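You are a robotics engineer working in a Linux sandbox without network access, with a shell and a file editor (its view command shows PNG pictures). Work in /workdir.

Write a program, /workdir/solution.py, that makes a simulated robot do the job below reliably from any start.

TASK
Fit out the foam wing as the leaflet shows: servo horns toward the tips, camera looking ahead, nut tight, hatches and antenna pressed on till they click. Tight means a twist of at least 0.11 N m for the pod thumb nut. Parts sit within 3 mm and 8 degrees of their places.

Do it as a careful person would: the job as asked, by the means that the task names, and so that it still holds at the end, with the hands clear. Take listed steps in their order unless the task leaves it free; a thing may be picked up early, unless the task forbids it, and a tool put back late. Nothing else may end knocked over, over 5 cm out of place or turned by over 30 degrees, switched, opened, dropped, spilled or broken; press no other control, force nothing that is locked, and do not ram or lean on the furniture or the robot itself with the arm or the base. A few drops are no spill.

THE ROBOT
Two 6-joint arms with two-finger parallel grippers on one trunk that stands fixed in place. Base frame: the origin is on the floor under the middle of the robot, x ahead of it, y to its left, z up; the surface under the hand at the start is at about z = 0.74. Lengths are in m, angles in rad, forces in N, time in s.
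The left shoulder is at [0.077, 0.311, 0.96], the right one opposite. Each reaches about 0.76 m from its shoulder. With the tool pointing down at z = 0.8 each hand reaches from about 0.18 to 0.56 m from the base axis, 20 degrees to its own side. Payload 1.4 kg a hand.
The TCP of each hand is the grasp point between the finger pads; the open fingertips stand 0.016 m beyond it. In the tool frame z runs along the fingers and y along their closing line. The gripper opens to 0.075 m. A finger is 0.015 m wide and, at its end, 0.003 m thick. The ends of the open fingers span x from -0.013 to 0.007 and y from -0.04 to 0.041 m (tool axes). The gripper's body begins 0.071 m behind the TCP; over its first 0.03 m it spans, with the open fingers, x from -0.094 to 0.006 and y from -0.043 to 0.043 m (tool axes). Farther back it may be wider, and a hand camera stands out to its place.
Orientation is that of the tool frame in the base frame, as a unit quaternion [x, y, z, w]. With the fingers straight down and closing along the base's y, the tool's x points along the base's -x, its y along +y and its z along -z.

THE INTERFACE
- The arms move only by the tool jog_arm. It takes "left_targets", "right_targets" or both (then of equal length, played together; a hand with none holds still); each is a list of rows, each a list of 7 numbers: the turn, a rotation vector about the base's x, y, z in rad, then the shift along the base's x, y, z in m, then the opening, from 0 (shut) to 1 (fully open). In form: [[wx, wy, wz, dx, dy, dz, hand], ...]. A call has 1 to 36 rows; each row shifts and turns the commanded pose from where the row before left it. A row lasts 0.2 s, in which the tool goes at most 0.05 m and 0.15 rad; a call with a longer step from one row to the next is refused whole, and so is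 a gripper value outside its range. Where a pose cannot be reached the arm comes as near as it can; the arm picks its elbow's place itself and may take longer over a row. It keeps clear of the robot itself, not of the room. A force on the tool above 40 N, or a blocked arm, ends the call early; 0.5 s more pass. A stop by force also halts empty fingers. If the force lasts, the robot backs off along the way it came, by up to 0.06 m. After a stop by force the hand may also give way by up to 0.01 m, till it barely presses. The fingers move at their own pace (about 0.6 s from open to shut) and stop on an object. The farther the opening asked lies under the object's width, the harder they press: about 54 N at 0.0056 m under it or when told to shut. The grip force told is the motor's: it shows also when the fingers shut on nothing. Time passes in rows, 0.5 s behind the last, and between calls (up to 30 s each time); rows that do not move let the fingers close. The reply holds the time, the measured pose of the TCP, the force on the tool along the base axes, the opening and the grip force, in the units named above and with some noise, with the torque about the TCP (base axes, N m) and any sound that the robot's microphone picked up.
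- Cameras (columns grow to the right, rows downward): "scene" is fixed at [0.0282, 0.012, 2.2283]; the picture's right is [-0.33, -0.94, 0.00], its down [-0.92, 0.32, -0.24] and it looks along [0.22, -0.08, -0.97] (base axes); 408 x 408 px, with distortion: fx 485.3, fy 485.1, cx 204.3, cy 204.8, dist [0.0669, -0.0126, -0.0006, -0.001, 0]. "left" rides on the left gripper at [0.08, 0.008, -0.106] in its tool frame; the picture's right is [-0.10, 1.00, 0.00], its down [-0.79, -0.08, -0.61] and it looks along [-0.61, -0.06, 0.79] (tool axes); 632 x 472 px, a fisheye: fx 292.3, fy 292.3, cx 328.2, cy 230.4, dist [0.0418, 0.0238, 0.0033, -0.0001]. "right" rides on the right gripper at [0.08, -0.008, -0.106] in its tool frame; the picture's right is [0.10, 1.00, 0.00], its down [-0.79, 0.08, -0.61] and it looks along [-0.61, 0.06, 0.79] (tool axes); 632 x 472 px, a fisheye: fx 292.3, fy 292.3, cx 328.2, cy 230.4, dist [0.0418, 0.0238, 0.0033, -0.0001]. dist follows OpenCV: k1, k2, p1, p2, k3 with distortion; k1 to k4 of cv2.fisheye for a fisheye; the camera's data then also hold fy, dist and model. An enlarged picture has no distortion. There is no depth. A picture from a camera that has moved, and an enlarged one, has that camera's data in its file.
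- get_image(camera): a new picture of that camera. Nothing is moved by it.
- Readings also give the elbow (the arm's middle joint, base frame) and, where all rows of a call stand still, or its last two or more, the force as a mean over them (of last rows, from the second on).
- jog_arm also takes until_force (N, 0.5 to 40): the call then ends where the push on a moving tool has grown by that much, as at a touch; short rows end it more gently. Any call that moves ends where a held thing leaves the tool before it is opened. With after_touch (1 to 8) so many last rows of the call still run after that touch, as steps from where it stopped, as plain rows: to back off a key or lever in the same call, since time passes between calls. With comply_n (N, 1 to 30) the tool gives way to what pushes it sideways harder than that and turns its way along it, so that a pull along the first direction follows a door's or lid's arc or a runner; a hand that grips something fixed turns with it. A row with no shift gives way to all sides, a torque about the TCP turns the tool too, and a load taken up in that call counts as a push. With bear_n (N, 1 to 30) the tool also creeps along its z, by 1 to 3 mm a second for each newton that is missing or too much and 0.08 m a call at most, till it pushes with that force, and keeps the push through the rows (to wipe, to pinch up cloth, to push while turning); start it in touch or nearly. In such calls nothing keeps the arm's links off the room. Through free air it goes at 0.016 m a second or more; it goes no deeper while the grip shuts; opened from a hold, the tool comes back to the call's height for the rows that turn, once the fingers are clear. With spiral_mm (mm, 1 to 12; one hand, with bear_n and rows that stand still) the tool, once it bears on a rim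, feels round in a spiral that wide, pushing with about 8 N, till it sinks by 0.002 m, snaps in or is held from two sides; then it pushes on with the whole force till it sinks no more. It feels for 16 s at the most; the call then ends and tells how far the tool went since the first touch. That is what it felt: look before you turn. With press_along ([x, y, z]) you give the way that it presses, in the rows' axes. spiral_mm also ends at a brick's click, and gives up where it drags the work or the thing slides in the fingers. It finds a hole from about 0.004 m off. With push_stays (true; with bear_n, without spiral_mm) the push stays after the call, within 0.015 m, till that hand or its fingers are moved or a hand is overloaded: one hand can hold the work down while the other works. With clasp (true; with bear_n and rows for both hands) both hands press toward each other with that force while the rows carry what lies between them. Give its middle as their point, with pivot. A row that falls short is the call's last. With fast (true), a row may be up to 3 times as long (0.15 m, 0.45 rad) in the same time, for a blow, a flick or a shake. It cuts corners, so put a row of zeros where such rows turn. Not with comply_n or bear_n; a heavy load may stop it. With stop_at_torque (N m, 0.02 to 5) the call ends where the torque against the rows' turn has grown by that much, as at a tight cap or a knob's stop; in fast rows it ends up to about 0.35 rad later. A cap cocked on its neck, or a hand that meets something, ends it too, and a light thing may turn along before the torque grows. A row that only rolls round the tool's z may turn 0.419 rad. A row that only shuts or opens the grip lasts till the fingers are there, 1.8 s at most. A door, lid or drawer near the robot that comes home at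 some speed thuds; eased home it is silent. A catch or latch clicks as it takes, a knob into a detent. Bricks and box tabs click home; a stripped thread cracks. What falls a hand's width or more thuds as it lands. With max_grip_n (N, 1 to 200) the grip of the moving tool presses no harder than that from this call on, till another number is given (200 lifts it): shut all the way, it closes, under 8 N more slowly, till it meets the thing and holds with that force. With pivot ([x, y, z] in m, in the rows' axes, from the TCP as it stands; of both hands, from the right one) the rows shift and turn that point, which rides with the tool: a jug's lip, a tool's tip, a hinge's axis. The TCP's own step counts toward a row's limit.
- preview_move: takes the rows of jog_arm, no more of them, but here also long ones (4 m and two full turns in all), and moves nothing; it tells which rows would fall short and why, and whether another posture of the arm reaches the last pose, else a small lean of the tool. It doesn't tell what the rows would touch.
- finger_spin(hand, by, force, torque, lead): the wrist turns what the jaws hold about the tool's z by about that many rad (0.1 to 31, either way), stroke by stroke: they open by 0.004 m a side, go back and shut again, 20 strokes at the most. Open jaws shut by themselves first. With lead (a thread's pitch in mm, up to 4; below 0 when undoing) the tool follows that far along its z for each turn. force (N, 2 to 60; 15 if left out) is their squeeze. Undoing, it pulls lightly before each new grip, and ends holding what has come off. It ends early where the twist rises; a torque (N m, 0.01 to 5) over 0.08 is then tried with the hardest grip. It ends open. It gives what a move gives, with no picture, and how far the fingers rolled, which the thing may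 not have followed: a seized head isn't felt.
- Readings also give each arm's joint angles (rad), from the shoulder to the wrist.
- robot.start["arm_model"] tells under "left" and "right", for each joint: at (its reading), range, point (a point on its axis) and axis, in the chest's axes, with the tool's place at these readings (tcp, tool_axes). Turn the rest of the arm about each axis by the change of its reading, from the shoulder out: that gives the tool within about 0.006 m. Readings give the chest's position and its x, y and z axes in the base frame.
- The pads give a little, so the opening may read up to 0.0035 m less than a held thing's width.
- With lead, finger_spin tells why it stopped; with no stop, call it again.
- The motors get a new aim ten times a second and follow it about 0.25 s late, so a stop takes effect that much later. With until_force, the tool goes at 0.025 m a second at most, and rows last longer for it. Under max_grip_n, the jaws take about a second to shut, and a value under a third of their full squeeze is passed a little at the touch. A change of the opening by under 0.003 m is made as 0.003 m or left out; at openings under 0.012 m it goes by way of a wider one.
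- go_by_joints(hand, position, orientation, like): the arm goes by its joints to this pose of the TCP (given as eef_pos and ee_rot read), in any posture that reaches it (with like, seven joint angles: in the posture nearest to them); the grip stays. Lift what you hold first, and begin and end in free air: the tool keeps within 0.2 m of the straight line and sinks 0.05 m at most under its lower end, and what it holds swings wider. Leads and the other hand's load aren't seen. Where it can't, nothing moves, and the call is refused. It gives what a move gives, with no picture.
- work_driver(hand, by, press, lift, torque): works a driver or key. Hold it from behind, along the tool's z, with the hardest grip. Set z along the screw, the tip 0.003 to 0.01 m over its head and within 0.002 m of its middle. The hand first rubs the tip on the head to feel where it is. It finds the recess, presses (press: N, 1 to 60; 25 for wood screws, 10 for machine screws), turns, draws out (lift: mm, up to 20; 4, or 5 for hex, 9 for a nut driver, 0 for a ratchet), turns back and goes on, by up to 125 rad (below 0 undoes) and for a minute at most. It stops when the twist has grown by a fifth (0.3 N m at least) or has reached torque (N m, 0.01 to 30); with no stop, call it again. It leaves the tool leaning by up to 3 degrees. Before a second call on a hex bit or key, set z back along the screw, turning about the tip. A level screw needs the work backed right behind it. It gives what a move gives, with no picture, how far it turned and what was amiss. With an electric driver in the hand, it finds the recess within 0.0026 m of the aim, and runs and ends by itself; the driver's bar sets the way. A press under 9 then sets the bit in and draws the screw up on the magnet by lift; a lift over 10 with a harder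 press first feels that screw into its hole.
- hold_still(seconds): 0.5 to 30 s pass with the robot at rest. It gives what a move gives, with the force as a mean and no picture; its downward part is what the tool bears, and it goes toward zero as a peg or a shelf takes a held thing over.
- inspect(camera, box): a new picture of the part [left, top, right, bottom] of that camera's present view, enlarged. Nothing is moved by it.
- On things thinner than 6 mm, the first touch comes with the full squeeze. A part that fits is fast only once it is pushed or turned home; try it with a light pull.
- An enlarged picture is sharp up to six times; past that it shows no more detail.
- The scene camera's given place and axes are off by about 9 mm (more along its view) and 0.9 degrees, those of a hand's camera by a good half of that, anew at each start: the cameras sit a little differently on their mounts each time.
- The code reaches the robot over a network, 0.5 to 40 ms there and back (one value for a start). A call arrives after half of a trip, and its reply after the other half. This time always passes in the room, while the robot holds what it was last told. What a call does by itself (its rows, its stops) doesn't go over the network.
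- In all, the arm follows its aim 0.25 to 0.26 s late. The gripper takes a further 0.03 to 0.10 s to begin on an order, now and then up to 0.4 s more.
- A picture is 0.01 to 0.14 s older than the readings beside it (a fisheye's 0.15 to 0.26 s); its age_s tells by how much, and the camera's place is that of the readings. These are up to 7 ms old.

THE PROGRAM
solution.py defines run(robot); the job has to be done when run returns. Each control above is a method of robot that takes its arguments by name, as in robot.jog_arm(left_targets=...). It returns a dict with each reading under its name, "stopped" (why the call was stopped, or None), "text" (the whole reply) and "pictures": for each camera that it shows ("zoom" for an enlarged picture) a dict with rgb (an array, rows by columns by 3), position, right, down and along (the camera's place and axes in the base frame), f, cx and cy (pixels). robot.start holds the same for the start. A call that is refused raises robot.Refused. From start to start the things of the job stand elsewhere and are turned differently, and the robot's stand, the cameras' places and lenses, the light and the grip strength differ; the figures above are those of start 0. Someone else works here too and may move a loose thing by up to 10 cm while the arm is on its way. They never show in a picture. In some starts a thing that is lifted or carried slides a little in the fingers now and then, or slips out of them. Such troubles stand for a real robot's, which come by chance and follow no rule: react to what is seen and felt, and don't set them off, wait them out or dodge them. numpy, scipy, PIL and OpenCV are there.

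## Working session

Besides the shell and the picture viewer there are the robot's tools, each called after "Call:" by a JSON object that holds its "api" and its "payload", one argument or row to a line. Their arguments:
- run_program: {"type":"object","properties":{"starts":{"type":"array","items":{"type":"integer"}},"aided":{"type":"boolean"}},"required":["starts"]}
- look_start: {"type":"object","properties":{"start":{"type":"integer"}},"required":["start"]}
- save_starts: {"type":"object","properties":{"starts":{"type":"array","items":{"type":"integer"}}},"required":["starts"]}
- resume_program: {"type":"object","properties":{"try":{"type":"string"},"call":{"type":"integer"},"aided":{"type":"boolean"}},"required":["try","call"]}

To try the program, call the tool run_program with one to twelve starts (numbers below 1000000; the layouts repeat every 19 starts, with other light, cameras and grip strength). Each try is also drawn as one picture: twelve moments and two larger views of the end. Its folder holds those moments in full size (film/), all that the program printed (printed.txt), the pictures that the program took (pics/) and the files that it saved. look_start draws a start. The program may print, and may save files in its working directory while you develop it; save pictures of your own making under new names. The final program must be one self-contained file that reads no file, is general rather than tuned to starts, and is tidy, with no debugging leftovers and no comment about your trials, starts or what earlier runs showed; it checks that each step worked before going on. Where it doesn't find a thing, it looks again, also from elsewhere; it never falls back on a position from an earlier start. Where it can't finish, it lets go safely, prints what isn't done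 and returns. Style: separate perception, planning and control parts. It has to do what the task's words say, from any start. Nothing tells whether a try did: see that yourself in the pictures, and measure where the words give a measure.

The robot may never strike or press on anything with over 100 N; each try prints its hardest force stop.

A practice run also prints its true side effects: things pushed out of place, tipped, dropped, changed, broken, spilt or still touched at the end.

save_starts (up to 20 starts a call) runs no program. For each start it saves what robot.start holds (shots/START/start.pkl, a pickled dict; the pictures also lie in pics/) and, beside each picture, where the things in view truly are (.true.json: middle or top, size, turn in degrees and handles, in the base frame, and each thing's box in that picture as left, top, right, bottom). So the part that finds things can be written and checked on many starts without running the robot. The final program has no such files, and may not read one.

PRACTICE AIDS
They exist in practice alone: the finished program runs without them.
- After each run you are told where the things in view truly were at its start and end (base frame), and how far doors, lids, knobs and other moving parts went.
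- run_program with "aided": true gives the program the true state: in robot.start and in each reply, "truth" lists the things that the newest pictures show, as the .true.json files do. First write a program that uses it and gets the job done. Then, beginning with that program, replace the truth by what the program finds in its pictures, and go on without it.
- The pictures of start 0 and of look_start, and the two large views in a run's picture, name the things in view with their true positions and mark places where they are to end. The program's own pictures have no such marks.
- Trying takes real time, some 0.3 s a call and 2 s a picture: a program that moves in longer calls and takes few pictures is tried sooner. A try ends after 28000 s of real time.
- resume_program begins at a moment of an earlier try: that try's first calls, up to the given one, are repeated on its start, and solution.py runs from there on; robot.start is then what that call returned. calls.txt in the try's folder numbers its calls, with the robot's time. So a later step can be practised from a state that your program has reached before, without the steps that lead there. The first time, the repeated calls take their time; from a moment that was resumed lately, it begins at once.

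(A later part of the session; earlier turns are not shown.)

```bash
cd /workdir; cat src/c_catalogue.py
```

```text
# ======================================================================================
# Catalogue: the wing, the trays, the fingers and the parts
# ======================================================================================
# The wing's frame has x toward the tail, y to the robot's left and z up from the table.
# A part's frame lies under its middle, with the axes that it has when it is fitted.

TABLE = 740.0
TRAY_FLOOR, RIM = 4.0, 10.0
DECK = 27.0             # top of the fuselage
STUD_X = 108.0
TIP = 16.0              # the fingertips lie this far beyond the TCP
FULL_OPENING = 75.0


def wing_top(x, y):
    """Height of the wing panel's upper surface."""
    span = np.abs(y)
    leading, trailing = -101.42 + 0.5775 * span, 95.9 + 0.1912 * span
    s = np.clip((x - leading) / (trailing - leading), 1e-4, 1.05)
    section = 0.2969 * s ** 0.5 - 0.126 * s - 0.3516 * s ** 2 + 0.2843 * s ** 3 - 0.1015 * s ** 4
    return 2.8 + 10 * (25.16 - 0.0629 * span) * section


def draped(corners, pieces, closed=False):
    """A line between the corners, laid on the wing panel."""
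    corners = np.array(corners + corners[:1] if closed else corners, float)
    steps = np.arange((len(corners) - 1) * pieces + (not closed)) / pieces
    x, y = (np.interp(steps, np.arange(len(corners)), column) for column in corners.T)
    return np.c_[x, y, wing_top(x, y)]


def leading_edge(y):
    return -102.17 + 0.5882 * y


def hinge_line(y):
    return 57.43 + 0.2664 * y


def trailing_edge(y):
    return 94.94 + 0.1913 * y


def make_wing():
    def panel_pocket(x, y, a, b):
        return Marking(draped([(x - a, y - b), (x + a, y - b), (x + a, y + b), (x - a, y + b)], 3, True), "hollow")

    markings = [Marking(rectangle(x - a, x + a, -b, b, DECK), "hollow") for x, a, b in
                ((-123.2, 9.5, 10.5), (-61.1, 35.4, 17.4), (-7, 7.5, 14.5), (46.9, 13.4, 18.4), (75.1, 8, 18.5))]
    markings += [Marking([(23, -27, DECK), (23, 27, DECK)], "hollow", False),
                 Marking([(17, 27, DECK), (17, -27, DECK)], "hollow", False),
                 panel_pocket(-11, -72, 14.5, 14.5), panel_pocket(-11, 72, 12.5, 12.5)]
    half = [panel_pocket(63, 122, 12, 12.5),
            Marking(draped([(23, 36), (23, 110.5), (17, 110.5), (17, 36)], 4), "hollow", False),
            Marking(draped([(leading_edge(160) + 12, 160), (hinge_line(160) - 2, 160)], 8), "orange", False),
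            Marking(draped([(hinge_line(186) - 2, 186), (leading_edge(186) + 12, 186)], 8), "orange", False),
            Marking(draped([(hinge_line(194), 194), (hinge_line(52), 52), (trailing_edge(52) - 2, 52)], 6),
                    "orange", False),
            Marking([(trailing_edge(y), y, 3.4) for y in (54, 219)], "orange", False),
            Marking(draped([(trailing_edge(220) - 1, 220), (hinge_line(220) + 1, 220)], 2), "orange", False),
            Marking(rectangle(48.6, 110, 199.3, 204.7, 21.8), "hollow", slack=0.3)]
    markings += half + [Marking(mirrored(m.points), m.colour, m.closed, slack=m.slack) for m in half]
    side = [(-137, 11.6, 0), (-102.9, 27.8, 0), (100.1, 27.8, 0), (141, 17, 0)]
    solids = [Solid([np.vstack([side, mirrored(side)]) + z * Z for z in (4, DECK - 4)], "foam", 4, creases=False)]
    for sign in (1, -1):
        solids.append(Solid([[(leading_edge(y) + 8.27 + a, sign * y, 3.8 + b) for a, b in ((0, 0), (6, 1), (6, -0.5))]
                             for y in (36, 218)], "foam", 7.07, creases=False))
    solids += [box(44.2, 114.2, y - 6.1, y + 6.1, 0, 21.8, "black", 1.2, creases=False) for y in (202, -202)]
    solids += [lathe([(2, DECK), (2, DECK + 3.4), (1, DECK + 4.9)], "black", x, y, 10, creases=False)
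               for x in (-98.5, 4.5, 32.5, 85.5) for y in (-21.4, 21.4)]

    def unreliable(place, way, solid):
        return (((solid == 0) & (np.abs(place[:, 0]) < 98))
                | ((solid == 1) | (solid == 2)) & ((np.abs(place[:, 2] - 3.8) > 1e-6) | (np.abs(way[:, 1]) < 0.5))
                | ((solid == 3) | (solid == 4)) & (place[:, 2] < 19)
                | (solid > 4) & (place[:, 2] < DECK + 0.01))

    return Shape(solids, markings, 2.5).without(unreliable)


def make_wing_body():
    """The wing as a plain obstacle, without its pockets."""
    solids = list(WING.solids[:1] + WING.solids[3:]) + [
        lathe([(2.3, DECK), (2.3, 37)], "foam", STUD_X, sides=6), lathe([(2, DECK), (2, 33.3)], "foam", 125, sides=6)]
    for sign in (1, -1):
        rings = []
        for y in (0, 220):
            x = leading_edge(y) + np.array([0.005, 0.04, 0.12, 0.21, 0.3, 0.42, 0.6, 0.8, 1]) * (197 - 0.397 * y)
            rings.append([(x[0], sign * y, 0), *np.c_[x, np.full(9, sign * y), wing_top(x, y)], (x[-1], sign * y, 0)])
        solids.append(Solid(rings, "foam"))
    return Shape(solids, spacing=50)


# Per section of a finger: z, its back edge's x, and the y of its inner and outer faces from the pad.
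FINGER_SECTIONS = [(16, -3.6, 0, 1.5), (14.5, -6.3, 0, 2.7), (5, -14.9, 0, 4.4), (-5, -22.8, 0, 6.1),
                   (-14, -31.5, 0.75, 8), (-30, -48.4, 2.3, 15), (-45, -69.9, 4.9, 21.1), (-57, -87.9, 5.7, 25.3),
                   (-66, -90, 5.7, 25.3)]


@functools.lru_cache(maxsize=64)
def fingers(opening):
    """Both fingers in the tool's frame, with the rail that they run on."""
    solids = []
    for sign in (1, -1):
        rings = [rectangle(back, 4 if z == TIP else 5.6, sign * (opening / 2 + inner), sign * (opening / 2 + outer), z)
                 for z, back, inner, outer in FINGER_SECTIONS]
        solids += [Solid(pair, "black", creases=False) for pair in zip(rings, rings[1:])]
    solids.append(box(-94, 7, -60, 60, -101, -64, "black", outline=False))
    return Shape(solids, spacing=2.0).without(
        lambda place, way, _: (np.abs(way[:, 2]) < 1e-3) & (place[:, 2] < TIP) | (place[:, 2] < -45))


def decal(x0, x1, y0, y1, z, colour):
    return box(x0, x1, y0, y1, z - 0.5, z + 0.05, colour, outline=False)


def make_servo():
    horn = Solid([rectangle(-3.4, 3.4, -7.3, -4.8, 13), rectangle(-1.9, 1.9, -7.3, -4.8, 25)], "white", outline=False)
    return Shape([block(23, 24, 0, 12.1, "blue", 1.1), decal(-7, 7, 0, 9.1, 12.1, "yellow"),
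                  lathe([(4, 12), (4, 13.3)], "white", 0, -6, 10, outline=False), horn],
                 [Marking(rectangle(-7.1, 7.1, 0, 9.15, 12.1), "yellow")])


def make_transmitter():
    ribs = [box(-12, 12, y - 0.75, y + 0.75, 10, 12.5, "purple", outline=False) for y in (-11.5, -8.3, 8.3, 11.5)]
    return Shape([block(28, 28, 0, 10, "purple", 1), lathe([(5.3, 10), (5.3, 14)], "gold", sides=6, outline=False),
                  lathe([(3, 14), (3, 20.6), (2.15, 22)], "gold", sides=14)] + ribs)


def make_camera():
    lens = shift(-4.7, 0, 16.3) @ turn(Y, -75.6 * DEG)
    return Shape([block(18, 20, 0, 8.2, "teal", 0.8), box(-4.7, 9, -9.45, 9.45, 8.2, 24.9, "black", 1),
                  box(-3.8, 8.7, 9.5, 11.5, 9.4, 22, "teal", 0.8), box(-3.8, 8.7, -11.5, -9.5, 9.4, 22, "teal", 0.8),
                  lathe([(6.7, -1), (6.7, 6.8)], "black", sides=16, creases=False).moved(lens),
                  lathe([(8, 6.8), (8, 11.6)], "black", sides=16, creases=False).moved(lens)])


def make_pod():
    """The origin lies in the hole for the stud."""
    shaft = shift(0, 0, 18.8) @ turn(Y, 90 * DEG)
    return Shape([Solid([octagon(-10.9, 35.8, 15, 2.6, z) for z in (0, 3.5)], "crimson"),
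                  box(28.3, 33, -10.9, 10.9, 2.5, 29.8, "crimson", 1),
                  lathe([(9.4, 34), (9.4, 45.4)], "gold").moved(shaft),
                  box(47.5, 52, -50, 50, 15, 22.6, "black", outline=False)],
                 [Marking(circle(x, 0, 3.5, 2.45, 10)[::-1], "crimson") for x in (0, 17)])


def make_nut():
    return Shape([lathe([(8.85, 3), (8.85, 12)], "teal"), lathe([(6.5, 0), (6.5, 3)], "teal", sides=14, creases=False),
                  lathe([(2.2, 11), (2.2, 12.05)], "black", sides=8, outline=False)],
                 [Marking(circle(0, 0, 12, 2.25, 10), "hollow")], 1.2)


def make_fin():
    """The origin lies under the middle of the root."""
    outline = [(-29.8, 0), (29.8, 0), (29.8, 21), (44.2, 78), (16.8, 78), (-29.8, 20.8)]
    stripe = [(2.1, 2, 60), (8.7, 2, 68.1), (41.7, 2, 68.1), (39.6, 2, 60)]
    return Shape([Solid([[(x, y, z) for x, z in outline] for y in (-2, 2)], "orange"),
                  Solid([[(x, y, z) for x, _, z in stripe] for y in (-2.05, 2.05)], "black", outline=False)],
                 [Marking(stripe, "black", facing=Y), Marking(mirrored(stripe), "black", facing=-Y)], 2.0)


def make_hatch(length, height, colour):
    rings = [octagon(inset - length / 2, length / 2 - inset, 27 - inset, 2.3, z)
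             for inset, z in ((0, 0), (0, height - 4.9), (5, height))]
    return Shape([Solid(rings, colour)], spacing=2.0)


def make_antenna():
    return Shape([lathe([(6, 0), (6, 9.8)], "gold", sides=16), lathe([(5.7, 9.8), (5.7, 18), (4.3, 19.8)], "black", sides=16),
                  lathe([(2.5, 19.8), (2.5, 26.6)], "black", sides=12, creases=False),
                  lathe([(3, 26.6), (8.8, 30.7), (8.8, 42.5), (7, 45)], "white", sides=16)])


def make_tray():
    """The floor and the four walls, with the edges of the rim and of the label."""
    def rim(inset):
        corner = [(150 - inset, 84.2), (147.4 - 0.7 * inset, 90.4 - 0.7 * inset), (141.2, 93 - inset)]
        side = [(x, y, RIM) for x, y in corner] + [(-x, y, RIM) for x, y in corner[::-1]]
        return np.vstack([side, mirrored(side)])

    walls = [box(-150, 150, y, y + 3, 0, RIM, "tray", outline=False) for y in (-93, 90)]
    walls += [box(x, x + 3, -93, 93, 0, RIM, "tray", outline=False) for x in (-150, 147)]
    return Shape(walls + [block(300, 186, 0, TRAY_FLOOR, "tray", outline=False)],
                 [Marking(rim(0), "tray", slack=0.2), Marking(rim(2.9), "hollow", slack=0.2),
                  Marking(rectangle(-141.8, -132.5, -48.2, 48.2, TRAY_FLOOR), "white")], 4.0)


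def make_tray_body(holders):
    return Shape(TRAY.solids + [box(x - a, x + a, y - b, y + b, 0, top, "tray") for x, y, a, b, top in holders], spacing=50)


def make_leaflet():
    """The origin lies in the middle of the card's foot, with x toward its back."""
    return Shape([Solid([[(0, y, 0), (150, y, 0), (150, y, 275), (125, y, 275)] for y in (-225, 225)], "white")], spacing=50)


@dataclass
class Grip:
    """Two opposite faces to hold a part by, given by the box between them."""
    axis: int               # the fingers close along this axis of the part
    low: tuple
    high: tuple


class Kind:
    """A kind of part.  It is the same after a turn of 360 / `turns` degrees about z, and also upside
    down if it is reversible.  `lettering` gives the half sizes of the print on its top.  A thin part
    shows only its edge to the camera of the hand that holds it."""

    def __init__(self, shape, colour, turns, grips, lettering=None, reversible=False, thin=False, tray="left"):
        self.shape, self.colour, self.turns, self.grips = shape, colour, turns, grips
        self.lettering, self.thin, self.tray = lettering, thin, tray
        self.symmetries = [turn(Z, 2 * np.pi * step / turns) for step in range(turns)]
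        if reversible:
            self.symmetries += [shift(0, 0, shape.high[2]) @ turn(Y, np.pi) @ other for other in self.symmetries]
        square = abs(2 * shape.high[0] - shape.high[2]) < 2
        self.lookalikes = [shift(*shape.middle) @ turn(Y, angle * DEG) @ shift(*-shape.middle)
                           for angle in range(0, 360 if lettering else 1, 90 if square else 180)]
        coloured = np.vstack([solid.corners for solid in shape.solids if solid.colour == colour])
        self.spot, self.spot_size = (coloured.min(0) + coloured.max(0)) / 2, np.sort(np.ptp(coloured, axis=0) + 2)
        hull = ConvexHull(shape.corners).equations
        volumes = [np.prod(np.ptp(solid.corners, axis=0) + 2 * solid.radius) for solid in shape.solids]
        self.centre = np.average([solid.corners.mean(0) for solid in shape.solids], 0, volumes)
        heights = -(hull @ np.r_[self.centre, 1])
        self.rests = [-Z]       # the directions of the part that can point down
        for down in (X, -X, Y, -Y, Z):
            for _ in range(8):
                face = (heights / np.maximum(hull[:, :3] @ down, 1e-9)).argmin()
                down = hull[face, :3]
            if heights[face] < 3 * heights.min() and all(
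                    symmetry[:3, :3] @ down @ rest < 0.9 for rest in self.rests for symmetry in self.symmetries):
                self.rests.append(down)

    def resting(self, down, angle, x, y, floor):
        """The pose with `down` pointing down, turned by an angle, and with its coloured spot above (x, y)."""
        axis = np.cross(down, -Z)
        frame = turn(Z, angle) @ turn(unit(axis) if axis @ axis > 1e-9 else Y, math.acos(np.clip(-down[2], -1, 1)))
        spot = apply(frame, self.spot)
        return shift(x - spot[0], y - spot[1], floor - apply(frame, self.shape.corners)[:, 2].min()) @ frame


def box_grips(length, width, height, inset):
    """The pairs of faces of a block, with edges rounded by `inset`, that fit between the fingers."""
    low, high = np.array([-length / 2, -width / 2, 0]), np.array([length / 2, width / 2, height])
    return [Grip(axis, low + inset * (1 - way), high - inset * (1 - way)) for axis, way in enumerate(np.eye(3))
            if (high - low)[axis] < FULL_OPENING - 9]


def plain_kind(length, width, height, colour, radius, lettering):
    return Kind(Shape([block(length, width, 0, height, colour, radius)]), colour, 2,
                box_grips(length, width, height, radius), lettering)


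WING = make_wing()
WING_BODY = make_wing_body()
TRAY = make_tray()
TRAY_LABEL = Shape([box(-143, -131, -50, 50, 0, TRAY_FLOOR, "white")], spacing=50)
LEAFLET = make_leaflet()
SHELF = Shape([box(-200, 160, -425, 425, 843, 895, "black")], spacing=1000)      # the robot's own, in the base frame
KINDS = {
    "spar": Kind(Shape([block(5, 220, 0, 12, "black", 0.8)], spacing=2.5), "black", 2,
                 [Grip(0, (-2.5, -10, 0.8), (2.5, 10, 11.2)), Grip(2, (-1.7, -10, 0), (1.7, 10, 12))], reversible=True, thin=True, tray="right"),
    "servo": Kind(make_servo(), "blue", 1, box_grips(23, 24, 12.1, 1)),
    "battery": plain_kind(70, 34, 24, "yellow", 2.5, (22, 3.5)),
    "autopilot": plain_kind(26, 36, 16, "green", 0.9, (4.5, 11)),
    "receiver": plain_kind(14, 28, 15, "white", 0.8, (3, 5)),
    "motor driver": plain_kind(15, 36, 15, "red", 3.1, (2, 11)),
    "transmitter": Kind(make_transmitter(), "purple", 4, box_grips(28, 28, 10, 1)),
    "satellite": Kind(Shape([block(24, 24, 0, 13, "black", 1), block(18.1, 18.1, 12, 17, "tan", 0.4)]), "black", 4,
                      box_grips(24, 24, 13, 1)),
    "pod": Kind(make_pod(), "crimson", 1, [Grip(1, (29, -10.9, 4), (32.5, 10.9, 29))]),
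    "nut": Kind(make_nut(), "teal", 24, [Grip(1, (-1, -8.85, 3), (1, 8.85, 12))], tray="right"),
    "tail hatch": Kind(make_hatch(64, 16, "black"), "black", 2, [Grip(1, (-29, -27, 0), (29, 27, 11))], tray="right"),
    "nose hatch": Kind(make_hatch(114, 19, "orange"), "orange", 2, [Grip(1, (-54, -27, 0), (54, 27, 14))], tray="right"),
    "antenna": Kind(make_antenna(), "gold", 24, [Grip(1, (-1, -8.8, 31), (1, 8.8, 42.5))], tray="right"),
    "camera": Kind(make_camera(), "teal", 1, [Grip(1, (-3, -11.5, 10), (8, 11.5, 21.2))]),
    "fin": Kind(make_fin(), "orange", 1, [Grip(1, (18, -2, 46), (36, 2, 77)), Grip(0, (-29.8, -2, 0), (29.8, 2, 21))],
                thin=True),
}


@dataclass
class Tray:
    name: str
    body: Shape
    holders: list       # the kinds of part that it has holders for, each with its pose in the tray


TRAYS = {
    "left": Tray("gear tray", make_tray_body([(19.7, -61.9, 23, 5, 16), (101.7, -61.9, 23, 5, 16), (81.9, 20.1, 2, 2, 12)]),
                 [("fin", shift(19.7, -61.9, TRAY_FLOOR)), ("fin", shift(101.7, -61.9, TRAY_FLOOR)),
                  ("pod", shift(81.9, 20.1, TRAY_FLOOR))]),
    "right": Tray("hatch tray", make_tray_body([(-82, 67.9, 10, 5.5, 12), (98, 67.9, 10, 5.5, 12), (35, -59, 2.5, 2.5, 12)]),
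                  [("spar", shift(8, 67.9, TRAY_FLOOR) @ turn(Z, np.pi / 2))]),
}


@dataclass(eq=False)
class Seat:
    """A part's place in the wing.  Coming down, the part first touches at the height `rim` over its
    place; it may be let go anywhere below the height `caught`.  `rise` tells how much higher a
    pocket's rim is on its +x and its +y side than opposite."""
    name: str
    kind: str
    frame: np.ndarray
    rim: float
    caught: float
    fit: str
    rise: tuple = (0, 0)


def deck_pocket(name, kind, x, floor):
    return Seat(name, kind, shift(x, 0, floor), DECK - floor, min(DECK - floor - 0.5, 9), "pocket")


def panel_pocket(name, kind, x, y, floor, angle=0.0):
    half = KINDS[kind].shape.high[:2]
    rims = np.array([[wing_top(*(x, y) + side * half * way) for side in (1, -1)] for way in np.eye(2)]) - floor
    return Seat(name, kind, shift(x, y, floor) @ turn(Z, angle), rims.mean(), rims.min() - 0.5, "pocket", rims[:, 0] - rims[:, 1])


SEATS = [
    Seat("spar", "spar", shift(20, 0, 10), DECK - 10, 13.5, "slot"),
    panel_pocket("left servo", "servo", 63, 122, 6, np.pi),
    panel_pocket("right servo", "servo", 63, -122, 6),
    deck_pocket("battery", "battery", -61.1, 12),
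    deck_pocket("autopilot", "autopilot", 46.9, 19),
    deck_pocket("radio receiver", "receiver", -7, 19),
    deck_pocket("motor driver", "motor driver", 75.1, 19),
    panel_pocket("video transmitter", "transmitter", -11, -72, 13),
    panel_pocket("satellite receiver", "satellite", -11, 72, 13),
    Seat("motor pod", "pod", shift(STUD_X, 0, DECK), 10, 3, "stud"),
    Seat("thumb nut", "nut", shift(STUD_X, 0, DECK + 3.5), 6.5, 7, "thread"),
    Seat("tail hatch", "tail hatch", shift(59, 0, DECK), 9, 3.5, "click"),
    Seat("nose hatch", "nose hatch", shift(-47, 0, DECK), 11, 3.5, "click"),
    Seat("antenna", "antenna", shift(-11, -72, 27), 8, 5, "click"),
    deck_pocket("camera", "camera", -123.2, 19),
    Seat("right fin", "fin", shift(79.2, -202, 6), 15.8, 11, "slot"),
    Seat("left fin", "fin", shift(79.2, 202, 6), 15.8, 11, "slot"),
]
```

```bash
cd /workdir; cat src/g_scene.py src/a_base.py
```

```text
# ======================================================================================
# Perception: what is known of the scene
# ======================================================================================


@dataclass(eq=False)
class Part:
    name: str                   # of its kind
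    bearer: str = None          # a hand, or the wing or tray that it lies on or near; None while it is not found
    frame: np.ndarray = None    # its pose in the bearer's frame
    score: float = 0.0          # how well it has been seen where it is
    seat: Seat = None           # where it has been put in
    lost_at: np.ndarray = None  # where it was last known to be
    taken_from: np.ndarray = None   # where it lay before it was picked up
    gripped: np.ndarray = None      # its pose in the tool's frame when it was picked up
    blank: list = field(default_factory=list)       # the directions of its faces that showed no lettering
    oriented: bool = False      # whether it is known which face has the lettering

    @property
    def kind(self):
        return KINDS[self.name]

    @property
    def lies(self):
        return self.bearer is not None and self.bearer not in HANDS


def camera_pose(shot):
    left, _, right = np.linalg.svd(np.array([shot["right"], shot["down"], shot["along"]], float).T)
    return pose(np.array(shot["position"]) * 1000, left @ right)


def tool_pose(reply, hand):
    return pose(np.array(reply[f"{hand}_eef_pos"]) * 1000, Rotation.from_quat(reply[f"{hand}_ee_rot"]).as_matrix())


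PADS = shift(0, 0, TIP - 4)                     # where the fingers pinch a part
IN_PLANE = np.array([1, 0, 1, 0, 1, 0])         # the ways in which a part can slip between them
SLIPS = [np.array([x, 0, z, 0, angle * DEG, 0]) for x, z in ((0, 0), (0, 5), (-5, 0), (5, 0))
         for angle in (0, -12, 12, -25, 25, -40, 40)]


def slipped(frame, slip):
    return PADS @ from_step(slip) @ inv(PADS) @ frame


def slip_between(frame, other):
    """The slip that takes a held part nearest to another pose in the tool's frame."""
    return as_step(inv(PADS) @ other @ inv(frame) @ PADS) * IN_PLANE


def held_doubt(frame, slide, swing):
    """The covariance of a held part's pose, to which the pads leave little freedom across them."""
    carry = adjoint(inv(frame) @ PADS)
    return carry @ spread((slide, 0.6, slide), (0.6, swing, 0.6)) @ carry.T


def nearest_symmetry(kind, frame, other):
    """The turn of a part in one pose that brings it nearest to another pose."""
    return min(kind.symmetries, key=lambda symmetry: gap(frame @ symmetry, other)[1])


def askew(kind, seat, home):
    """A part's pose in its seat, and those in which it is stuck on the way there."""
    low, high = kind.shape.low, kind.shape.high
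    yield home
    yield shift(0, 0, seat.rim / 2) @ home
    yield shift(0, 0, seat.rim) @ home
    for foot, axis in (((low[0], 0, 0), -Y), ((high[0], 0, 0), Y), ((0, low[1], 0), X), ((0, high[1], 0), -X)):
        for share in (1, 0.5):
            angle = min(share * seat.rim / np.abs(np.cross(axis, Z) @ (high - low)), 0.5)
            yield home @ shift(*foot) @ turn(axis, angle) @ shift(*-np.array(foot))


class Scene:
    """Where the wing, the trays, the leaflet and the parts are."""

    def __init__(self, calibration, nominal_mounts):
        self.calibration, self.nominal_mounts = calibration, nominal_mounts
        self.parts = [Part(seat.kind) for seat in SEATS]
        self.balance = {}
        self.leaflet = None
        self.wing_seen = False      # whether the latest view bore out the wing's place

    @property
    def wing(self):
        return self.calibration.place("wing")

    def where(self, part, wing=None):
        """The pose of a lying part, with the wing where it is or in the given pose."""
        return (wing if wing is not None and part.bearer == "wing" else self.calibration.place(part.bearer)) @ part.frame

    def lay(self, part, frame):
        """Notes that a part lies in this pose."""
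        middle = apply(frame, part.kind.shape.middle)
        on_wing = self.floor(middle) > TABLE + TRAY_FLOOR or not self.trays()
        part.bearer = "wing" if on_wing else min(self.trays(), key=lambda pair: gap(pair[1], frame)[0])[0].name
        part.frame = inv(self.calibration.place(part.bearer)) @ frame

    def lose(self, part, point):
        part.bearer, part.seat, part.score, part.lost_at = None, None, 0.0, point

    def load(self, hand):
        return next((part for part in self.parts if part.bearer == hand), None)

    def lying(self, *left_out, wing=None):
        """The (shape, pose) of the parts that lie about or sit in the wing."""
        return [(part.kind.shape, self.where(part, wing)) for part in self.parts if part.lies and part not in left_out]

    def trays(self):
        return [(tray, self.calibration.place(tray.name)) for tray in TRAYS.values() if tray.name in self.calibration.known]

    def furniture(self, wing=None):
        """The (shape, pose) of all that is not a part."""
        things = [(SHELF, np.eye(4))] + [(tray.body, frame) for tray, frame in self.trays()]
        things += [(WING_BODY, self.wing if wing is None else wing)] if "wing" in self.calibration.known else []
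        return things + ([(LEAFLET, self.leaflet)] if self.leaflet is not None else [])

    def floor(self, point):
        """The height of what a part near this point would lie on."""
        for _, frame in self.trays():
            if np.all(np.abs(apply(inv(frame), point)[:2]) < TRAY.high[:2]):
                return TABLE + TRAY_FLOOR
        above = apply(inv(self.wing), (*point[:2], TABLE + 100))
        return TABLE + 100 - min(WING_BODY.entries(above, -Z[None]).min(), 100)

    def blockers(self, point, radius, *left_out):
        return [(shape, frame, 1) for shape, frame in self.lying(*left_out)
                if np.linalg.norm(apply(frame, shape.middle) - point) < radius + shape.extent]

    def observe(self, hand, shots, opening, others):
        """Makes a view of a hand's pictures and corrects the calibration by the wing and the trays in it.
        `others` are the (shape, pose) of the other arm."""
        read = camera_pose(shots[-1]) @ inv(self.nominal_mounts[hand])
        self.calibration.travel(hand, read)
        camera = self.calibration.camera(hand, read)
        blockers = [(fingers(round(opening)), inv(self.calibration.mounts[hand]), 1)]
        blockers += [(shape, inv(camera) @ frame, 3) for shape, frame in others if (inv(camera) @ frame)[2, 3] > 60]
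        view = View([Picture(shot, self.balance.get(hand, (1, 1, 1))) for shot in shots], camera, blockers, hand, read)
        if part := self.load(hand):
            self.follow_load(view, part)
        self.wing_seen = "wing" in self.calibration.known and self.register(view, "wing", WING)
        for tray, frame in self.trays():
            if np.linalg.norm((frame - view.camera)[:2, 3]) < 270:      # from farther off, its rim is too fine
                self.register(view, tray.name, TRAY)
        return view

    def register(self, view, name, shape):
        """Fits the wing or a tray about where it is thought to be; tells whether it is there."""
        frame = self.calibration.place(name)
        doubt = 4 * self.calibration.doubt(view.hand, view.read, frame, name) + spread(1, 0.3)
        error = math.sqrt(np.trace(doubt[:3, :3]) + np.trace(doubt[3:, 3:]) * 100 ** 2)
        blockers = self.blockers(frame[:3, 3], shape.extent)
        fit = view.fit(shape, frame, doubt, [reach for reach in (12, 6) if reach < 1.5 * error] + [3, 1.5, 1], blockers)
        for offset in ((0, 0, 0), (14, 0, 0), (-14, 0, 0), (0, 14, 0), (0, -14, 0), (0, 0, 12), (0, 0, -12)):
            if fit.seen > 200 and fit.support < 0.64:
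                wider = doubt + spread((8, 8, 3), (0.5, 0.5, 3))
                other = view.fit(shape, frame @ shift(*offset), wider, (12, 6, 3, 1.5, 1), blockers, frame)
                fit = other if other.seen > 200 and other.support > fit.support + 0.05 else fit
        if fit.seen < 120 or fit.support < 0.6:
            return False
        self.calibration.learn(view.hand, view.read, name, inv(view.camera) @ fit.frame, fit.information)
        view.camera = self.calibration.camera(view.hand, view.read)
        return True

    def find_anew(self, view, name, side=0):
        """Searches a view for the wing, or for a tray on one side of it, without regard to where it was."""
        shape = WING if name == "wing" else TRAY
        frame, _ = search_wing(view) if name == "wing" else search_tray(view, self.wing, side)
        fit = view.fit(shape, frame, spread(20, 5), (18, 12, 6, 3, 1.5), self.blockers(frame[:3, 3], shape.extent))
        if fit.seen < 500 or fit.support < 0.6:
            return False
        if name not in self.calibration.known:
            self.calibration.put(name, fit.frame)
        self.calibration.learn(view.hand, view.read, name, inv(view.camera) @ fit.frame, fit.information)
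        view.camera = self.calibration.camera(view.hand, view.read)
        self.wing_seen |= name == "wing"
        return True

    def follow_load(self, view, part):
        """Measures how a hand holds its part."""
        mount = self.calibration.mount(view.hand)
        blockers = view.blockers + [(WING_BODY, inv(view.camera) @ self.wing, -1)]

        def fit_from(slip, slide, swing, reaches):
            guess = slipped(part.gripped, slip_between(part.gripped, part.frame) + slip)
            return fit_shape(view.pictures, part.kind.shape, inv(mount) @ guess, held_doubt(guess, slide, swing), reaches, blockers)

        fit = fit_from(np.zeros(6), *((0.4, 0.7) if part.kind.thin else (1.5, 3)), (2.5, 1.2, 0.7))
        if fit.support < part.score - 0.08 and not part.kind.thin:
            other = max((fit_from(slip, 3, 8, (4, 2.5, 1.2, 0.7)) for slip in SLIPS), key=lambda fit: fit.support)
            fit = other if other.support > fit.support + 0.05 else fit
        part.score = fit.support
        if fit.support > 0.4:
            part.frame = mount @ fit.frame
        view.blockers.append((part.kind.shape, inv(mount) @ part.frame, 1.5))

    def watch_load(self, view, part, tool):
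        """Measures from the side how far a thin part in the other hand has slipped; tells whether it showed."""
        view = View(view.pictures, view.camera, [entry for entry in view.blockers if entry[0] is not part.kind.shape])
        blockers = self.blockers(tool[:3, 3], 120) + [(WING_BODY, self.wing, -1)]
        best = Fit(None, None)
        for slip in SLIPS:
            guess = slipped(part.frame, slip)
            fit = view.fit(part.kind.shape, tool @ guess, held_doubt(guess, 3, 6), (5, 3, 1.5, 0.8), blockers)
            best = fit if fit.support > best.support + 0.03 else best
            if best.support > 0.75:
                break
        if best.support < 0.5:
            return False
        part.frame = slipped(part.frame, slip_between(part.frame, inv(tool) @ best.frame))
        return True

    def locate(self, view, part, slack=16):
        """Finds a lying part anew near where it is thought to be; tells whether it is there."""
        kind, before = part.kind, self.where(part)
        point = apply(before, kind.spot)
        rest = view.behind(self.lying(part, *[other for other in self.parts if not other.seat]))
        score, frame = settle_on_edges(rest, kind, before)
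        if score < max(CERTAIN, part.score - 0.03) or not part.oriented:
            other = identify(rest, kind, point, self.floor(point), slack, thorough=True)
            score, frame = other if other[0] > score + 0.02 else (score, frame)
        if score < LIKELY:
            return False
        self.take_in(part, score, frame)
        self.read_lettering(view, part)
        return True

    def review(self, view, part):
        """Corrects the poses of the loose parts around a part."""
        for other in self.parts:
            if other.lies and other is not part and not other.seat and gap(self.where(other), self.where(part))[0] < 130:
                frame, seen = self.where(other), view.behind(self.lying(other))
                if seen.colours(apply(frame, other.kind.shape.corners)[None])[1].mean() > 0.7:
                    score, frame = settle_on_edges(seen, other.kind, frame)
                    if score > SURE:
                        self.lay(other, frame)

    def take_in(self, part, score, frame):
        """Notes a part's pose.  Of the poses that look alike, it keeps the one that it has had, if any."""
        kind = part.kind
        alike = [frame @ a @ b for a in kind.lookalikes for b in kind.symmetries] if part.lies else []
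        same = [other for other in alike if max(gap(other, self.where(part)) * np.array([1, 60])) < 15]
        if same:
            frame = min(same, key=lambda other: gap(other, self.where(part))[1])
        else:
            part.blank, part.oriented = [], False
        part.score = score
        self.lay(part, frame)

    def read_lettering(self, view, part):
        """Tells from a close view which of the poses that look alike is the true one, as far as it shows."""
        if part.oriented or not part.kind.lettering:
            part.oriented = True
            return
        frames = [self.where(part) @ other for other in part.kind.lookalikes]
        view = view.behind(self.lying(part))
        contrasts = [lettering_contrast(view, part.kind, frame) for frame in frames]
        part.blank += [frame[:3, 2] for frame, contrast in zip(frames, contrasts) if contrast is not None and contrast < PRINT]
        printed = [frame for frame, contrast in zip(frames, contrasts) if contrast is not None and contrast >= PRINT]
        left = printed or [frame for frame in frames if all(frame[:3, 2] @ other < 0.8 for other in part.blank)] or frames[:1]
        self.lay(part, max(left, key=lambda frame: frame[2, 2]))
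        part.oriented = len(left) == 1

    def check_seat(self, view, part):
        """Measures how a part lies at its seat.  Gives its height over the seat and its lean, or None."""
        kind, seat = part.kind, part.seat
        home = self.wing @ seat.frame @ nearest_symmetry(kind, seat.frame, part.frame)
        blockers, best = self.blockers(home[:3, 3], 80, part), Fit(None, None)
        for guess in askew(kind, seat, home):
            buried = (WING_BODY, self.wing, -1.0)
            fit = view.fit(kind.shape, guess, resting_doubt(kind, guess, 1.5, 1.5, 2, 4), (2.5, 1.5, 0.8), blockers + [buried])
            best = fit if fit.support > best.support + 0.04 and fit.seen > 20 else best
            if best.support > 0.85:
                break
        if best.support < 0.5 or colour_score(view, kind, best.frame) < 0.1:
            return None
        part.frame, part.score = inv(self.wing) @ best.frame, best.support
        return apply(best.frame, kind.shape.middle)[2] - apply(home, kind.shape.middle)[2], math.acos(min(best.frame[:3, 2] @ home[:3, 2], 1))

    def search(self, view, parts, around):
        """Looks for parts in a view: in the trays' holders first, then wherever their colours show,
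        beginning near the point `around`."""
        for tray, place in self.trays():
            for name, frame in tray.holders:
                part = min((part for part in parts if part.name == name), key=lambda part: part.score, default=None)
                if part and all(gap(other, place @ frame)[0] > 12 for _, other in self.lying()):
                    score, found = settle_on_edges(view, part.kind, place @ frame, self.blockers(place[:3, 3], 200))
                    if gap(found, place @ frame)[0] < 6 and score + 0.15 > max(LIKELY, part.score):
                        self.take_in(part, score + 0.15, found)
        grid = table_grid(TABLE + 14, 2.0)
        features, shown = top_view(view, TABLE + 14, 2.0)
        shown &= table_outline((features, shown))
        favour = 1 / (1 + (np.linalg.norm(grid[..., :2] - around[:2], axis=-1) / 220) ** 4)
        for part in sorted(parts, key=lambda part: part.kind.colour in ("black", "white", "gold")):
            if part.score > SURE:
                continue
            rest = view.behind(self.lying(part, *[other for other in self.parts if other.score < SURE and not other.seat])
                               + ([(LEAFLET, self.leaflet)] if self.leaflet is not None else []))
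            lookalikes = rest.behind(self.lookalikes(part.kind.colour))
            top = features, shown & lookalikes.unblocked(apply(inv(view.camera), grid))
            for spot in colour_spots(top, 2.0, part.kind, favour, 4):
                point = np.r_[spot, TABLE + 14]
                score, frame = identify(rest, part.kind, point, self.floor(point), max(9, 0.2 * part.kind.spot_size[2]))
                if score > max(LIKELY, part.score):
                    self.take_in(part, score, frame)
                if part.score > SURE:
                    break

    def lookalikes(self, colour):
        """The (shape, pose) of the furniture that shows this colour itself."""
        labels = [(TRAY_LABEL, frame) for _, frame in self.trays()] if colour == "white" else []
        return labels + ([(WING_BODY, self.wing)] if colour in ("white", "black", "orange") else [])


"""Fits out the foam flying wing in the order of its leaflet.

Lengths are in mm and angles in rad; a pose is a 4 x 4 matrix.  The file has four parts:
geometry and the catalogue of shapes, perception, planning, and control.
"""
import functools
import itertools
import math
import time
from dataclasses import dataclass, field

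import cv2
import numpy as np
from scipy.spatial import ConvexHull
from scipy.spatial.transform import Rotation, Slerp

cv2.setNumThreads(1)

# ======================================================================================
# Geometry
# ======================================================================================

X, Y, Z = np.eye(3)
DEG = np.pi / 180


def pose(position=(0, 0, 0), rotation=None):
    result = np.eye(4)
    result[:3, 3] = position
    if rotation is not None:
        result[:3, :3] = rotation
    return result


def shift(x, y, z):
    return pose((x, y, z))


def turn(axis, angle=1.0):
    """The pose that turns about an axis through the origin."""
    return pose(rotation=cv2.Rodrigues(np.asarray(axis, float) * angle)[0])


def inv(frame):
    return pose(-frame[:3, :3].T @ frame[:3, 3], frame[:3, :3].T)


def apply(frame, points):
    return np.asarray(points, float) @ frame[:3, :3].T + frame[:3, 3]


def unit(vectors):
    return vectors / np.maximum(np.linalg.norm(vectors, axis=-1, keepdims=True), 1e-12)


def dot(a, b):
    return np.einsum("...i,...i->...", a, b)


def rotvec(frame):
    return Rotation.from_matrix(frame[:3, :3]).as_rotvec()


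def as_step(frame):
    """A pose as six numbers: shift, then rotation vector."""
    return np.r_[frame[:3, 3], rotvec(frame)]


def from_step(step):
    return pose(step[:3], turn(step[3:])[:3, :3])


def heading(frame):
    return np.arctan2(frame[1, 0] - frame[0, 1], frame[0, 0] + frame[1, 1])


def wrap(angle, period=2 * np.pi):
    return (angle + period / 2) % period - period / 2


def gap(a, b):
    """Distance and angle between two poses."""
    step = as_step(inv(a) @ b)
    return np.linalg.norm(step[:3]), np.linalg.norm(step[3:])


def skew(v):
    return np.array([[0, -v[2], v[1]], [v[2], 0, -v[0]], [-v[1], v[0], 0]])


def adjoint(frame):
    """Carries a small step from a frame's own axes into those of its parent."""
    rotation = frame[:3, :3]
    return np.block([[rotation, skew(frame[:3, 3]) @ rotation], [np.zeros((3, 3)), rotation]])


def spread(shift_mm, turn_deg):
    """Covariance of a small step from its standard deviations."""
    return np.diag(np.r_[np.broadcast_to(shift_mm, 3), np.broadcast_to(turn_deg, 3) * DEG] ** 2)
```

```bash
cd /workdir; cat lib/devrun.py lib/rp.py brief.sh env.sh show2.py; cat src/f_calibration.py
```

```text
"""development wrapper: logging, annotated pictures, checkpoints"""
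import core, os, traceback, glob, resource
from cal import *
from core import Rig, Arm, Job
T0=time.time(); ST=dict(calls=0,t=0,n=0,rig=None,verbose=True)
def log(*a):
    with open('log.txt','a') as f: print(f"[{ST['calls']} {ST['t']:.0f}s]",*a,file=f)
def guarded(fn):
    def run(robot):
        try: fn(robot)
        except Exception: log(traceback.format_exc()); print('CRASH',traceback.format_exc()[-300:])
    return run
def f6(s): return '('+' '.join(f'{x:.1f}' for x in s[:3])+' | '+' '.join(f'{x/DEG:.1f}' for x in s[3:])+')'
def f3(s): return '('+' '.join(f'{x:.1f}' for x in s)+')'
def wrap_method(cls,name):
    def deco(fn):
        orig=getattr(cls,name); setattr(cls,name,lambda self,*a,**k:fn(orig,self,*a,**k))
    return deco
@wrap_method(Rig,'call')
def _(orig,rig,control,**k):
    ST['calls']+=1; r=orig(rig,control,**k)
    if 't' in r: ST['t']=r['t']
    if 'truth' in r: ST['truth']=r['truth']
    if control not in('get_image','inspect'):
        h=k.get('hand') or ('left' if 'left_targets' in k else 'right'); a=rig.arms[h]; rows=np.array(k.get(h+'_targets',[[0]*7]))
        extra=[l for l in r['text'].split('\n') if not l.startswith(('left_','right_','t:','chest','truth')) and 'joints allow' not in l]
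        log(h[0].upper(),control[:6] if control!='jog_arm' else f'{len(rows)}r',f3(rows[:,3:6].sum(0)*1000),'->',f3(a.tool[:3,3]),'F',f3(a.force),f'w{a.width:.1f}',rel(h),{x:y for x,y in k.items() if 'targets' not in x} or '',' '.join(extra)[:400])
    return r
def snapshot(view,scene,tag='',extra=[]):
    items=[(WING,scene.wing)]*('wing' in scene.calibration.known)+[(TRAY,f) for _,f in scene.trays()]+scene.lying()+extra
    items=[(s,inv(view.camera)@f) for s,f in items]; p=scene.load(view.hand); ims=[]
    for pic in view.pictures:
        im=draw(pic,items,1,view.blockers)
        own=[(b[0],b[1]) for b in view.blockers]
        im=draw(pic,own[:1],1,view.blockers[1:],im=im); im=draw(pic,own[1:],1,view.blockers[:1],im=im)
        ims.append(np.pad(im,((0,632-im.shape[0]),(0,632-im.shape[1]),(0,0))) if im.shape[0]<632 else im[:632,:632])
    os.makedirs('an',exist_ok=True); cv2.imwrite(f"an/{ST['calls']:04d}{tag}.jpg",np.hstack(ims)[...,::-1],[cv2.IMWRITE_JPEG_QUALITY,88])
@wrap_method(Scene,'observe')
def _(orig,scene,hand,shots,opening,others):
    p=scene.load(hand); before=p and p.frame; C=scene.calibration; read=camera_pose(shots[-1])@inv(scene.nominal_mounts[hand]); rel0=inv(scene.wing)@C.tool(hand,read)
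    os.makedirs('obs',exist_ok=True); pickle.dump((scene,hand,[{k:v for k,v in s.items() if k!='rgb'}|{'rgb':cv2.imencode('.jpg',s['rgb'][...,::-1],[1,97])[1]} for s in shots],opening,others),open(f"obs/{ST['calls']:04d}.pkl",'wb'))
    v=orig(scene,hand,shots,opening,others); rel1=inv(scene.wing)@C.tool(hand,read); ST['view']=v
    log('look',hand[0].upper(),'wing' if scene.wing_seen else 'NO WING',f6(np.r_[rel1[:3,3]-rel0[:3,3],rotvec(rel1@inv(rel0))]),*(['load %.2f'%p.score,f6(as_step(p.frame@inv(before))),rel(hand),true_rel(p.name,ST['seat'].frame[:3,3]) if rel(hand) else ''] if p else []))
    snapshot(v,scene); return v
@wrap_method(Scene,'locate')
def _(orig,scene,view,part,*a,**k):
    b=scene.where(part); t=time.time(); ok=orig(scene,view,part,*a,**k); log('locate %.1fs'%(time.time()-t),part.name,ok,'%.2f'%part.score,f6(as_step(inv(b)@scene.where(part))),'up %.2f'%scene.where(part)[2,2],'oriented',part.oriented)
    snapshot(view,scene); return ok
_lc=core.lettering_contrast
def lc(view,kind,frame):
    c=_lc(view,kind,frame)
    if c is not None: log('lettering',kind.colour,'up %.1f'%frame[2,2],'%.3f'%c)
    return c
core.lettering_contrast=lc
@wrap_method(Scene,'check_seat')
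def _(orig,scene,view,part):
    r=orig(scene,view,part); log('SEAT',part.seat.name,r and 'h %.1f lean %.1f'%(r[0],r[1]/DEG),'%.2f'%part.score,f3(part.frame[:3,3]-part.seat.frame[:3,3]),true_rel(part.name,part.seat.frame[:3,3])); snapshot(view,scene); return r
@wrap_method(Scene,'watch_load')
def _(orig,scene,view,part,tool):
    b=part.frame; r=orig(scene,view,part,tool); log('watch',r,f6(as_step(inv(PADS)@part.frame@inv(b)@PADS))); snapshot(view,scene,extra=[(part.kind.shape,tool@part.frame)]); return r
@wrap_method(Scene,'search')
def _(orig,scene,view,parts,*a,**k):
    t=time.time(); orig(scene,view,parts,*a,**k); log('search %.0fs'%(time.time()-t),' '.join(f"{p.name[:5]}:{p.score:.2f}"+('*' if p.bearer and p.frame[2,2]<0.95 else '') for p in parts)); snapshot(view,scene)
def tl(h): return '%s tilt %.0f head %.0f open %.0f short %.1f'%(h.hand,np.arccos(min(-h.tool[2,2],1))/DEG,heading(h.tool@inv(DOWNWARD))/DEG,h.opening,h.short)
@wrap_method(Planner,'plan')
def _(orig,pl,part,seat,*a,**k):
    t=time.time(); c=orig(pl,part,seat,*a,**k)
    log('plan %.1fs'%(time.time()-t),seat.name,c.seat.name if c.seat else 'table','%.1f'%c.cost,*([tl(c.take),'>',tl(c.leave),'tip',f3(apply(c.take.grasp,(0,0,TIP))),'w',c.take.width] if c.take else [])); return c
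Job.note=lambda job,text:log('NOTE',text)
def rel(h):
    job=ST.get('job'); p=job and job.scene.load(h)
    if not p or not ST.get('seat'): return ''
    m=min((job.misfit(job.arms[h],p,s) for s in SEATS if s.kind==p.name),key=lambda m:np.linalg.norm(m[:3]))
    return 'rel '+f6(m) if np.linalg.norm(m[:2])<30 else ''
def checkpoint(job,tag):
    rig=job.rig; robot,rig.robot=rig.robot,None; reply=rig.reply; rig.reply={k:v for k,v in reply.items() if k!='pictures'}
    os.makedirs('cp',exist_ok=True); pickle.dump(job,open(f"cp/{ST['calls']:04d}_{tag.replace(' ','_')}.pkl",'wb')); rig.robot=robot
    log('=====',tag,'real %.0fs cpu %.0fs mem %d'%(time.time()-T0,time.process_time(),resource.getrusage(0).ru_maxrss/1024))
@wrap_method(Job,'fit')
def _(orig,job,seat,*a,**k):
    checkpoint(job,seat.name); ST['seat']=seat; ST['job']=job; return orig(job,seat,*a,**k)
def resume(robot,path):
    job=pickle.load(open(path,'rb')); job.rig.robot=robot; ST['calls']=int(os.path.basename(path)[:4])
    if 'left_eef_pos' in robot.start: job.rig.reply=robot.start
    for p in job.scene.parts:
        if p.seat: p.seat=seat(p.seat.name)
    job.done=[seat(s.name) for s in job.done]; ST['job']=job
    return job
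def seat(name): return next(s for s in SEATS if s.name==name)
def true_rel(kind,near=None):
    T=ST.get('truth')
    if not T: return ''
    w=next((t for t in T if t['name']=='foam wing'),None) or ST.get('wing_truth')
    if not w: return 'no wing'
    ST['wing_truth']=w; W=shift(w['centre'][0]*1000,w['centre'][1]*1000,740)@turn(Z,(w['yaw']+90)*DEG)
    c=[t for t in T if NAMES.get(t['name'])==kind]
    if not c: return 'not in truth'
    t=min(c,key=lambda t:np.linalg.norm(apply(inv(W),np.array(t['centre'])*1000)-(near if near is not None else 0)))
    return 'TRUE %s yaw %.0f tilt %.0f z %s'%(f3(apply(inv(W),np.array(t['centre'])*1000)+(2,0,0)),wrap(t['yaw']-w['yaw'],360),t['tilt'],[round(z*1000-740) for z in t['foot_top_z']])
"""offline replay of an observation"""
from cal import *
import core
def load_obs(run,call):
    a,b=run.split('_'); scene,hand,shots,opening,others=pickle.load(open(f'/workdir/runs/{a}_start{b}/obs/{call:04d}.pkl','rb'))
    for s in shots: s['rgb']=np.ascontiguousarray(cv2.imdecode(s['rgb'],1)[...,::-1])
    for p in scene.parts:
        if p.seat: p.seat=next(s for s in SEATS if s.name==p.seat.name)
    return scene,hand,shots,opening,others
def replay(run,call):
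    scene,*rest=load_obs(run,call); return scene,scene.observe(*rest)
def part(scene,name): return next(p for p in scene.parts if p.name==name)
def f6(s): return '('+' '.join(f'{x:.1f}' for x in s[:3])+' | '+' '.join(f'{x/DEG:.1f}' for x in s[3:])+')'
#!/bin/bash
# brief.sh RUN [pattern]
for d in runs/$1_start*; do echo "## $d"; grep -E "${2:-NOTE|SEAT|=====|Error|plan }" $d/log.txt | cut -c1-${3:-170} | uniq -f2; done
export OMP_NUM_THREADS=1 OPENBLAS_NUM_THREADS=1 MALLOC_TRIM_THRESHOLD_=1000000000 MALLOC_MMAP_THRESHOLD_=1000000000 PYTHONPATH=/workdir/lib:/workdir:$PYTHONPATH
cd /workdir
L () 
{ 
    awk -F'[][ ]' -v a=$2 -v b=$3 '$2>=a && $2<=b' runs/$1/log.txt | grep -E "${4:-.}" | sed -e 's/-> ([^)]*)//' | cut -c1-${5:-190}
}
import sys,glob,cv2,numpy as np
size=int(sys.argv[1]); ims=[]
for a in sys.argv[2:]:
    r,a=a.split(':'); run=f"/workdir/runs/{r.replace('_','_start')}"
    for a in a.split(','):
        n=a.rstrip('zf'); f=sorted(glob.glob(f'{run}/an/{int(n):04d}*.jpg'))[0]; im=cv2.imread(f); k=im.shape[1]//632
        tiles=[im[:,632*i:632*i+632] for i in range(k)]
        for t in (tiles[:1] if a[-1]=='z' else tiles[-1:] if a[-1]=='f' else tiles):
            t=cv2.resize(t,(size,size),interpolation=cv2.INTER_AREA); cv2.putText(t,r+':'+n,(3,14),0,0.5,(255,0,255)); ims.append(t)
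c=min(len(ims),1900//size); ims+=[ims[0]*0]*(-len(ims)%c)
cv2.imwrite('/workdir/v/a.png',np.vstack([np.hstack(ims[i:i+c]) for i in range(0,len(ims),c)]))
# ======================================================================================
# Perception: where the hands, the wing and the trays truly are
# ======================================================================================

HANDS = ("left", "right")
SIDE = {"left": 1, "right": -1}
WANDER = spread(1.0, 0.2)       # the part of a tool's error that no joint offset explains


class Calibration:
    """A Kalman filter over each arm's joint offsets, the lean of its camera and the wander of its
    tool, and over the places of the things that lie flat on the table."""

    def __init__(self, kinematics, mounts, things):
        self.kinematics, self.mounts = kinematics, mounts      # a mount is the camera's pose in the tool's frame
        self.slot = {hand: 15 * number for number, hand in enumerate(HANDS)}
        self.slot.update({name: 30 + 3 * number for number, name in enumerate(things)})
        self.state = np.zeros(30 + 3 * len(things))
        arm = np.r_[(np.array([1.0, 1.3, 1.6, 2.2, 1.6, 2.7, 0.25, 0.25, 0.25]) * DEG) ** 2, np.diag(WANDER)]
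        self.covariance = np.diag(np.r_[arm, arm, np.zeros(3 * len(things))])
        self.known, self.last_read = set(), {}

    def tool(self, hand, read):
        """The true pose of a tool that is read at `read`; this may be a stack of poses."""
        offsets, _, wander = np.split(self.state[self.slot[hand]:][:15], (6, 9))
        kinematics = self.kinematics[hand]
        angles = kinematics.angles(read)
        result = kinematics.tool(angles + offsets) @ np.linalg.inv(kinematics.tool(angles)) @ read
        result[..., :3, :3] = turn(wander[3:])[:3, :3] @ result[..., :3, :3]
        result[..., :3, 3] += wander[:3]
        return result

    def reading(self, hand, tool):
        """The reading at which a tool truly has this pose."""
        read = tool
        for _ in range(5):
            read = read @ np.linalg.inv(self.tool(hand, read)) @ tool
        return read

    def margin(self, hand, tool):
        """How far, in rad, the joints are from their limits when the tool truly has this pose."""
        angles = self.kinematics[hand].angles(tool)
        return np.minimum(*(self.kinematics[hand].margin(angles - share * self.state[self.slot[hand]:][:6]) for share in (0, 1)))

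    def mount(self, hand):
        return shift(0, 0, TIP) @ turn(self.state[self.slot[hand] + 6:][:3]) @ shift(0, 0, -TIP) @ self.mounts[hand]

    def camera(self, hand, read):
        return self.tool(hand, read) @ self.mount(hand)

    def place(self, name):
        x, y, angle = self.state[self.slot[name]:][:3]
        return shift(x, y, TABLE) @ turn(Z, angle)

    def put(self, name, frame):
        """Takes a rough pose for a thing and forgets what was known of it."""
        span = slice(self.slot[name], self.slot[name] + 3)
        self.state[span] = (*frame[:2, 3], heading(frame))
        self.covariance[span], self.covariance[:, span] = 0, 0
        self.loosen(name, 30, 8)
        self.known.add(name)

    def loosen(self, name, millimetres, degrees):
        span = slice(self.slot[name], self.slot[name] + 3)
        self.covariance[span, span] += np.diag([millimetres, millimetres, degrees * DEG]) ** 2

    def shake(self, hand):
        """A tool that presses on something bends away by more than its motors read."""
        span = slice(self.slot[hand] + 9, self.slot[hand] + 15)
        self.covariance[span, span] += 4 * WANDER

    def travel(self, hand, read):
        """The farther a tool goes, the less is left of its former wander."""
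        distance, angle = gap(self.last_read.get(hand, read), read)
        self.last_read[hand], kept = read, 0.9 * math.exp(-distance / 150 - angle)
        span = slice(self.slot[hand] + 9, self.slot[hand] + 15)
        self.state[span] *= kept
        self.covariance[span] *= kept
        self.covariance[:, span] *= kept
        self.covariance[span, span] += (1 - kept ** 2) * WANDER

    def sensitivity(self, hand, read, frame, name=None):
        """How the state moves the pose in which a thing at `frame` is seen, in that thing's axes."""
        rows = np.zeros((6, len(self.state)))
        rows[:, self.slot[hand]:self.slot[hand] + 15] = -adjoint(inv(frame)) @ np.hstack([
            self.kinematics[hand].screws(read), adjoint(read @ shift(0, 0, TIP))[:, 3:], adjoint(shift(*read[:3, 3]))])
        if name:
            rows[:, self.slot[name]:self.slot[name] + 3] = adjoint(inv(pose(rotation=frame[:3, :3])))[:, (0, 1, 5)]
        return rows

    def doubt(self, hand, read, frame, name=None):
        rows = self.sensitivity(hand, read, frame, name)
        return rows @ self.covariance @ rows.T

    def learn(self, hand, read, name, seen, information):
        """Takes in that a thing was seen at the pose `seen` in the camera's frame."""
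        noise = np.linalg.inv(information + np.linalg.inv(spread(100, 30))) + spread(0.05, 0.02)
        miss = as_step(inv(self.place(name)) @ self.camera(hand, read) @ seen)
        for millimetres, degrees in ((5, 1.5), (15, 5), (60, 20)):
            if miss @ np.linalg.solve(self.doubt(hand, read, self.place(name), name) + noise, miss) > 22:
                self.loosen(name, millimetres, degrees)
                self.shake(hand)
        before = self.state.copy()
        for _ in range(3):
            rows = self.sensitivity(hand, read, self.place(name), name)
            miss = as_step(inv(self.place(name)) @ self.camera(hand, read) @ seen)
            gain = self.covariance @ rows.T @ np.linalg.inv(rows @ self.covariance @ rows.T + noise)
            self.state = before + gain @ (miss + rows @ (self.state - before))
        self.covariance -= gain @ rows @ self.covariance
        self.covariance = (self.covariance + self.covariance.T) / 2


def fit_mount(pictures, nominal, opening):
    """The camera's true pose in the tool's frame, from where the fingers show in its pictures."""
    covariance = adjoint(nominal) @ spread((3, 3.5, 7), 0.3) @ adjoint(nominal).T
    tries = [fit_shape(pictures, fingers(opening), shift(*offset) @ inv(nominal), covariance, (5, 3, 1.5, 1), prior=inv(nominal))
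             for offset in [(0, 0, 0), (0, 0, 9), (0, 0, -9), (5, 0, 0), (-5, 0, 0), (0, 6, 0), (0, -6, 0)]]
    best = max(tries, key=lambda fit: fit.support)
    return inv(best.frame), best.support


def foam_balance(view, wing):
    """Gains for red, green and blue that make the wing's foam a neutral, light grey."""
    x, y = np.meshgrid(np.linspace(0.15, 0.65, 12), np.linspace(-150, 150, 40))
    x = leading_edge(np.abs(y)) * (1 - x) + trailing_edge(np.abs(y)) * x
    colours, shown = view.colours(apply(wing, np.stack([x, y, wing_top(x, y)], -1)))
    foam = np.median(colours[shown], 0)
    return foam.mean() / foam * (165 / foam.mean()) ** 0.7
```

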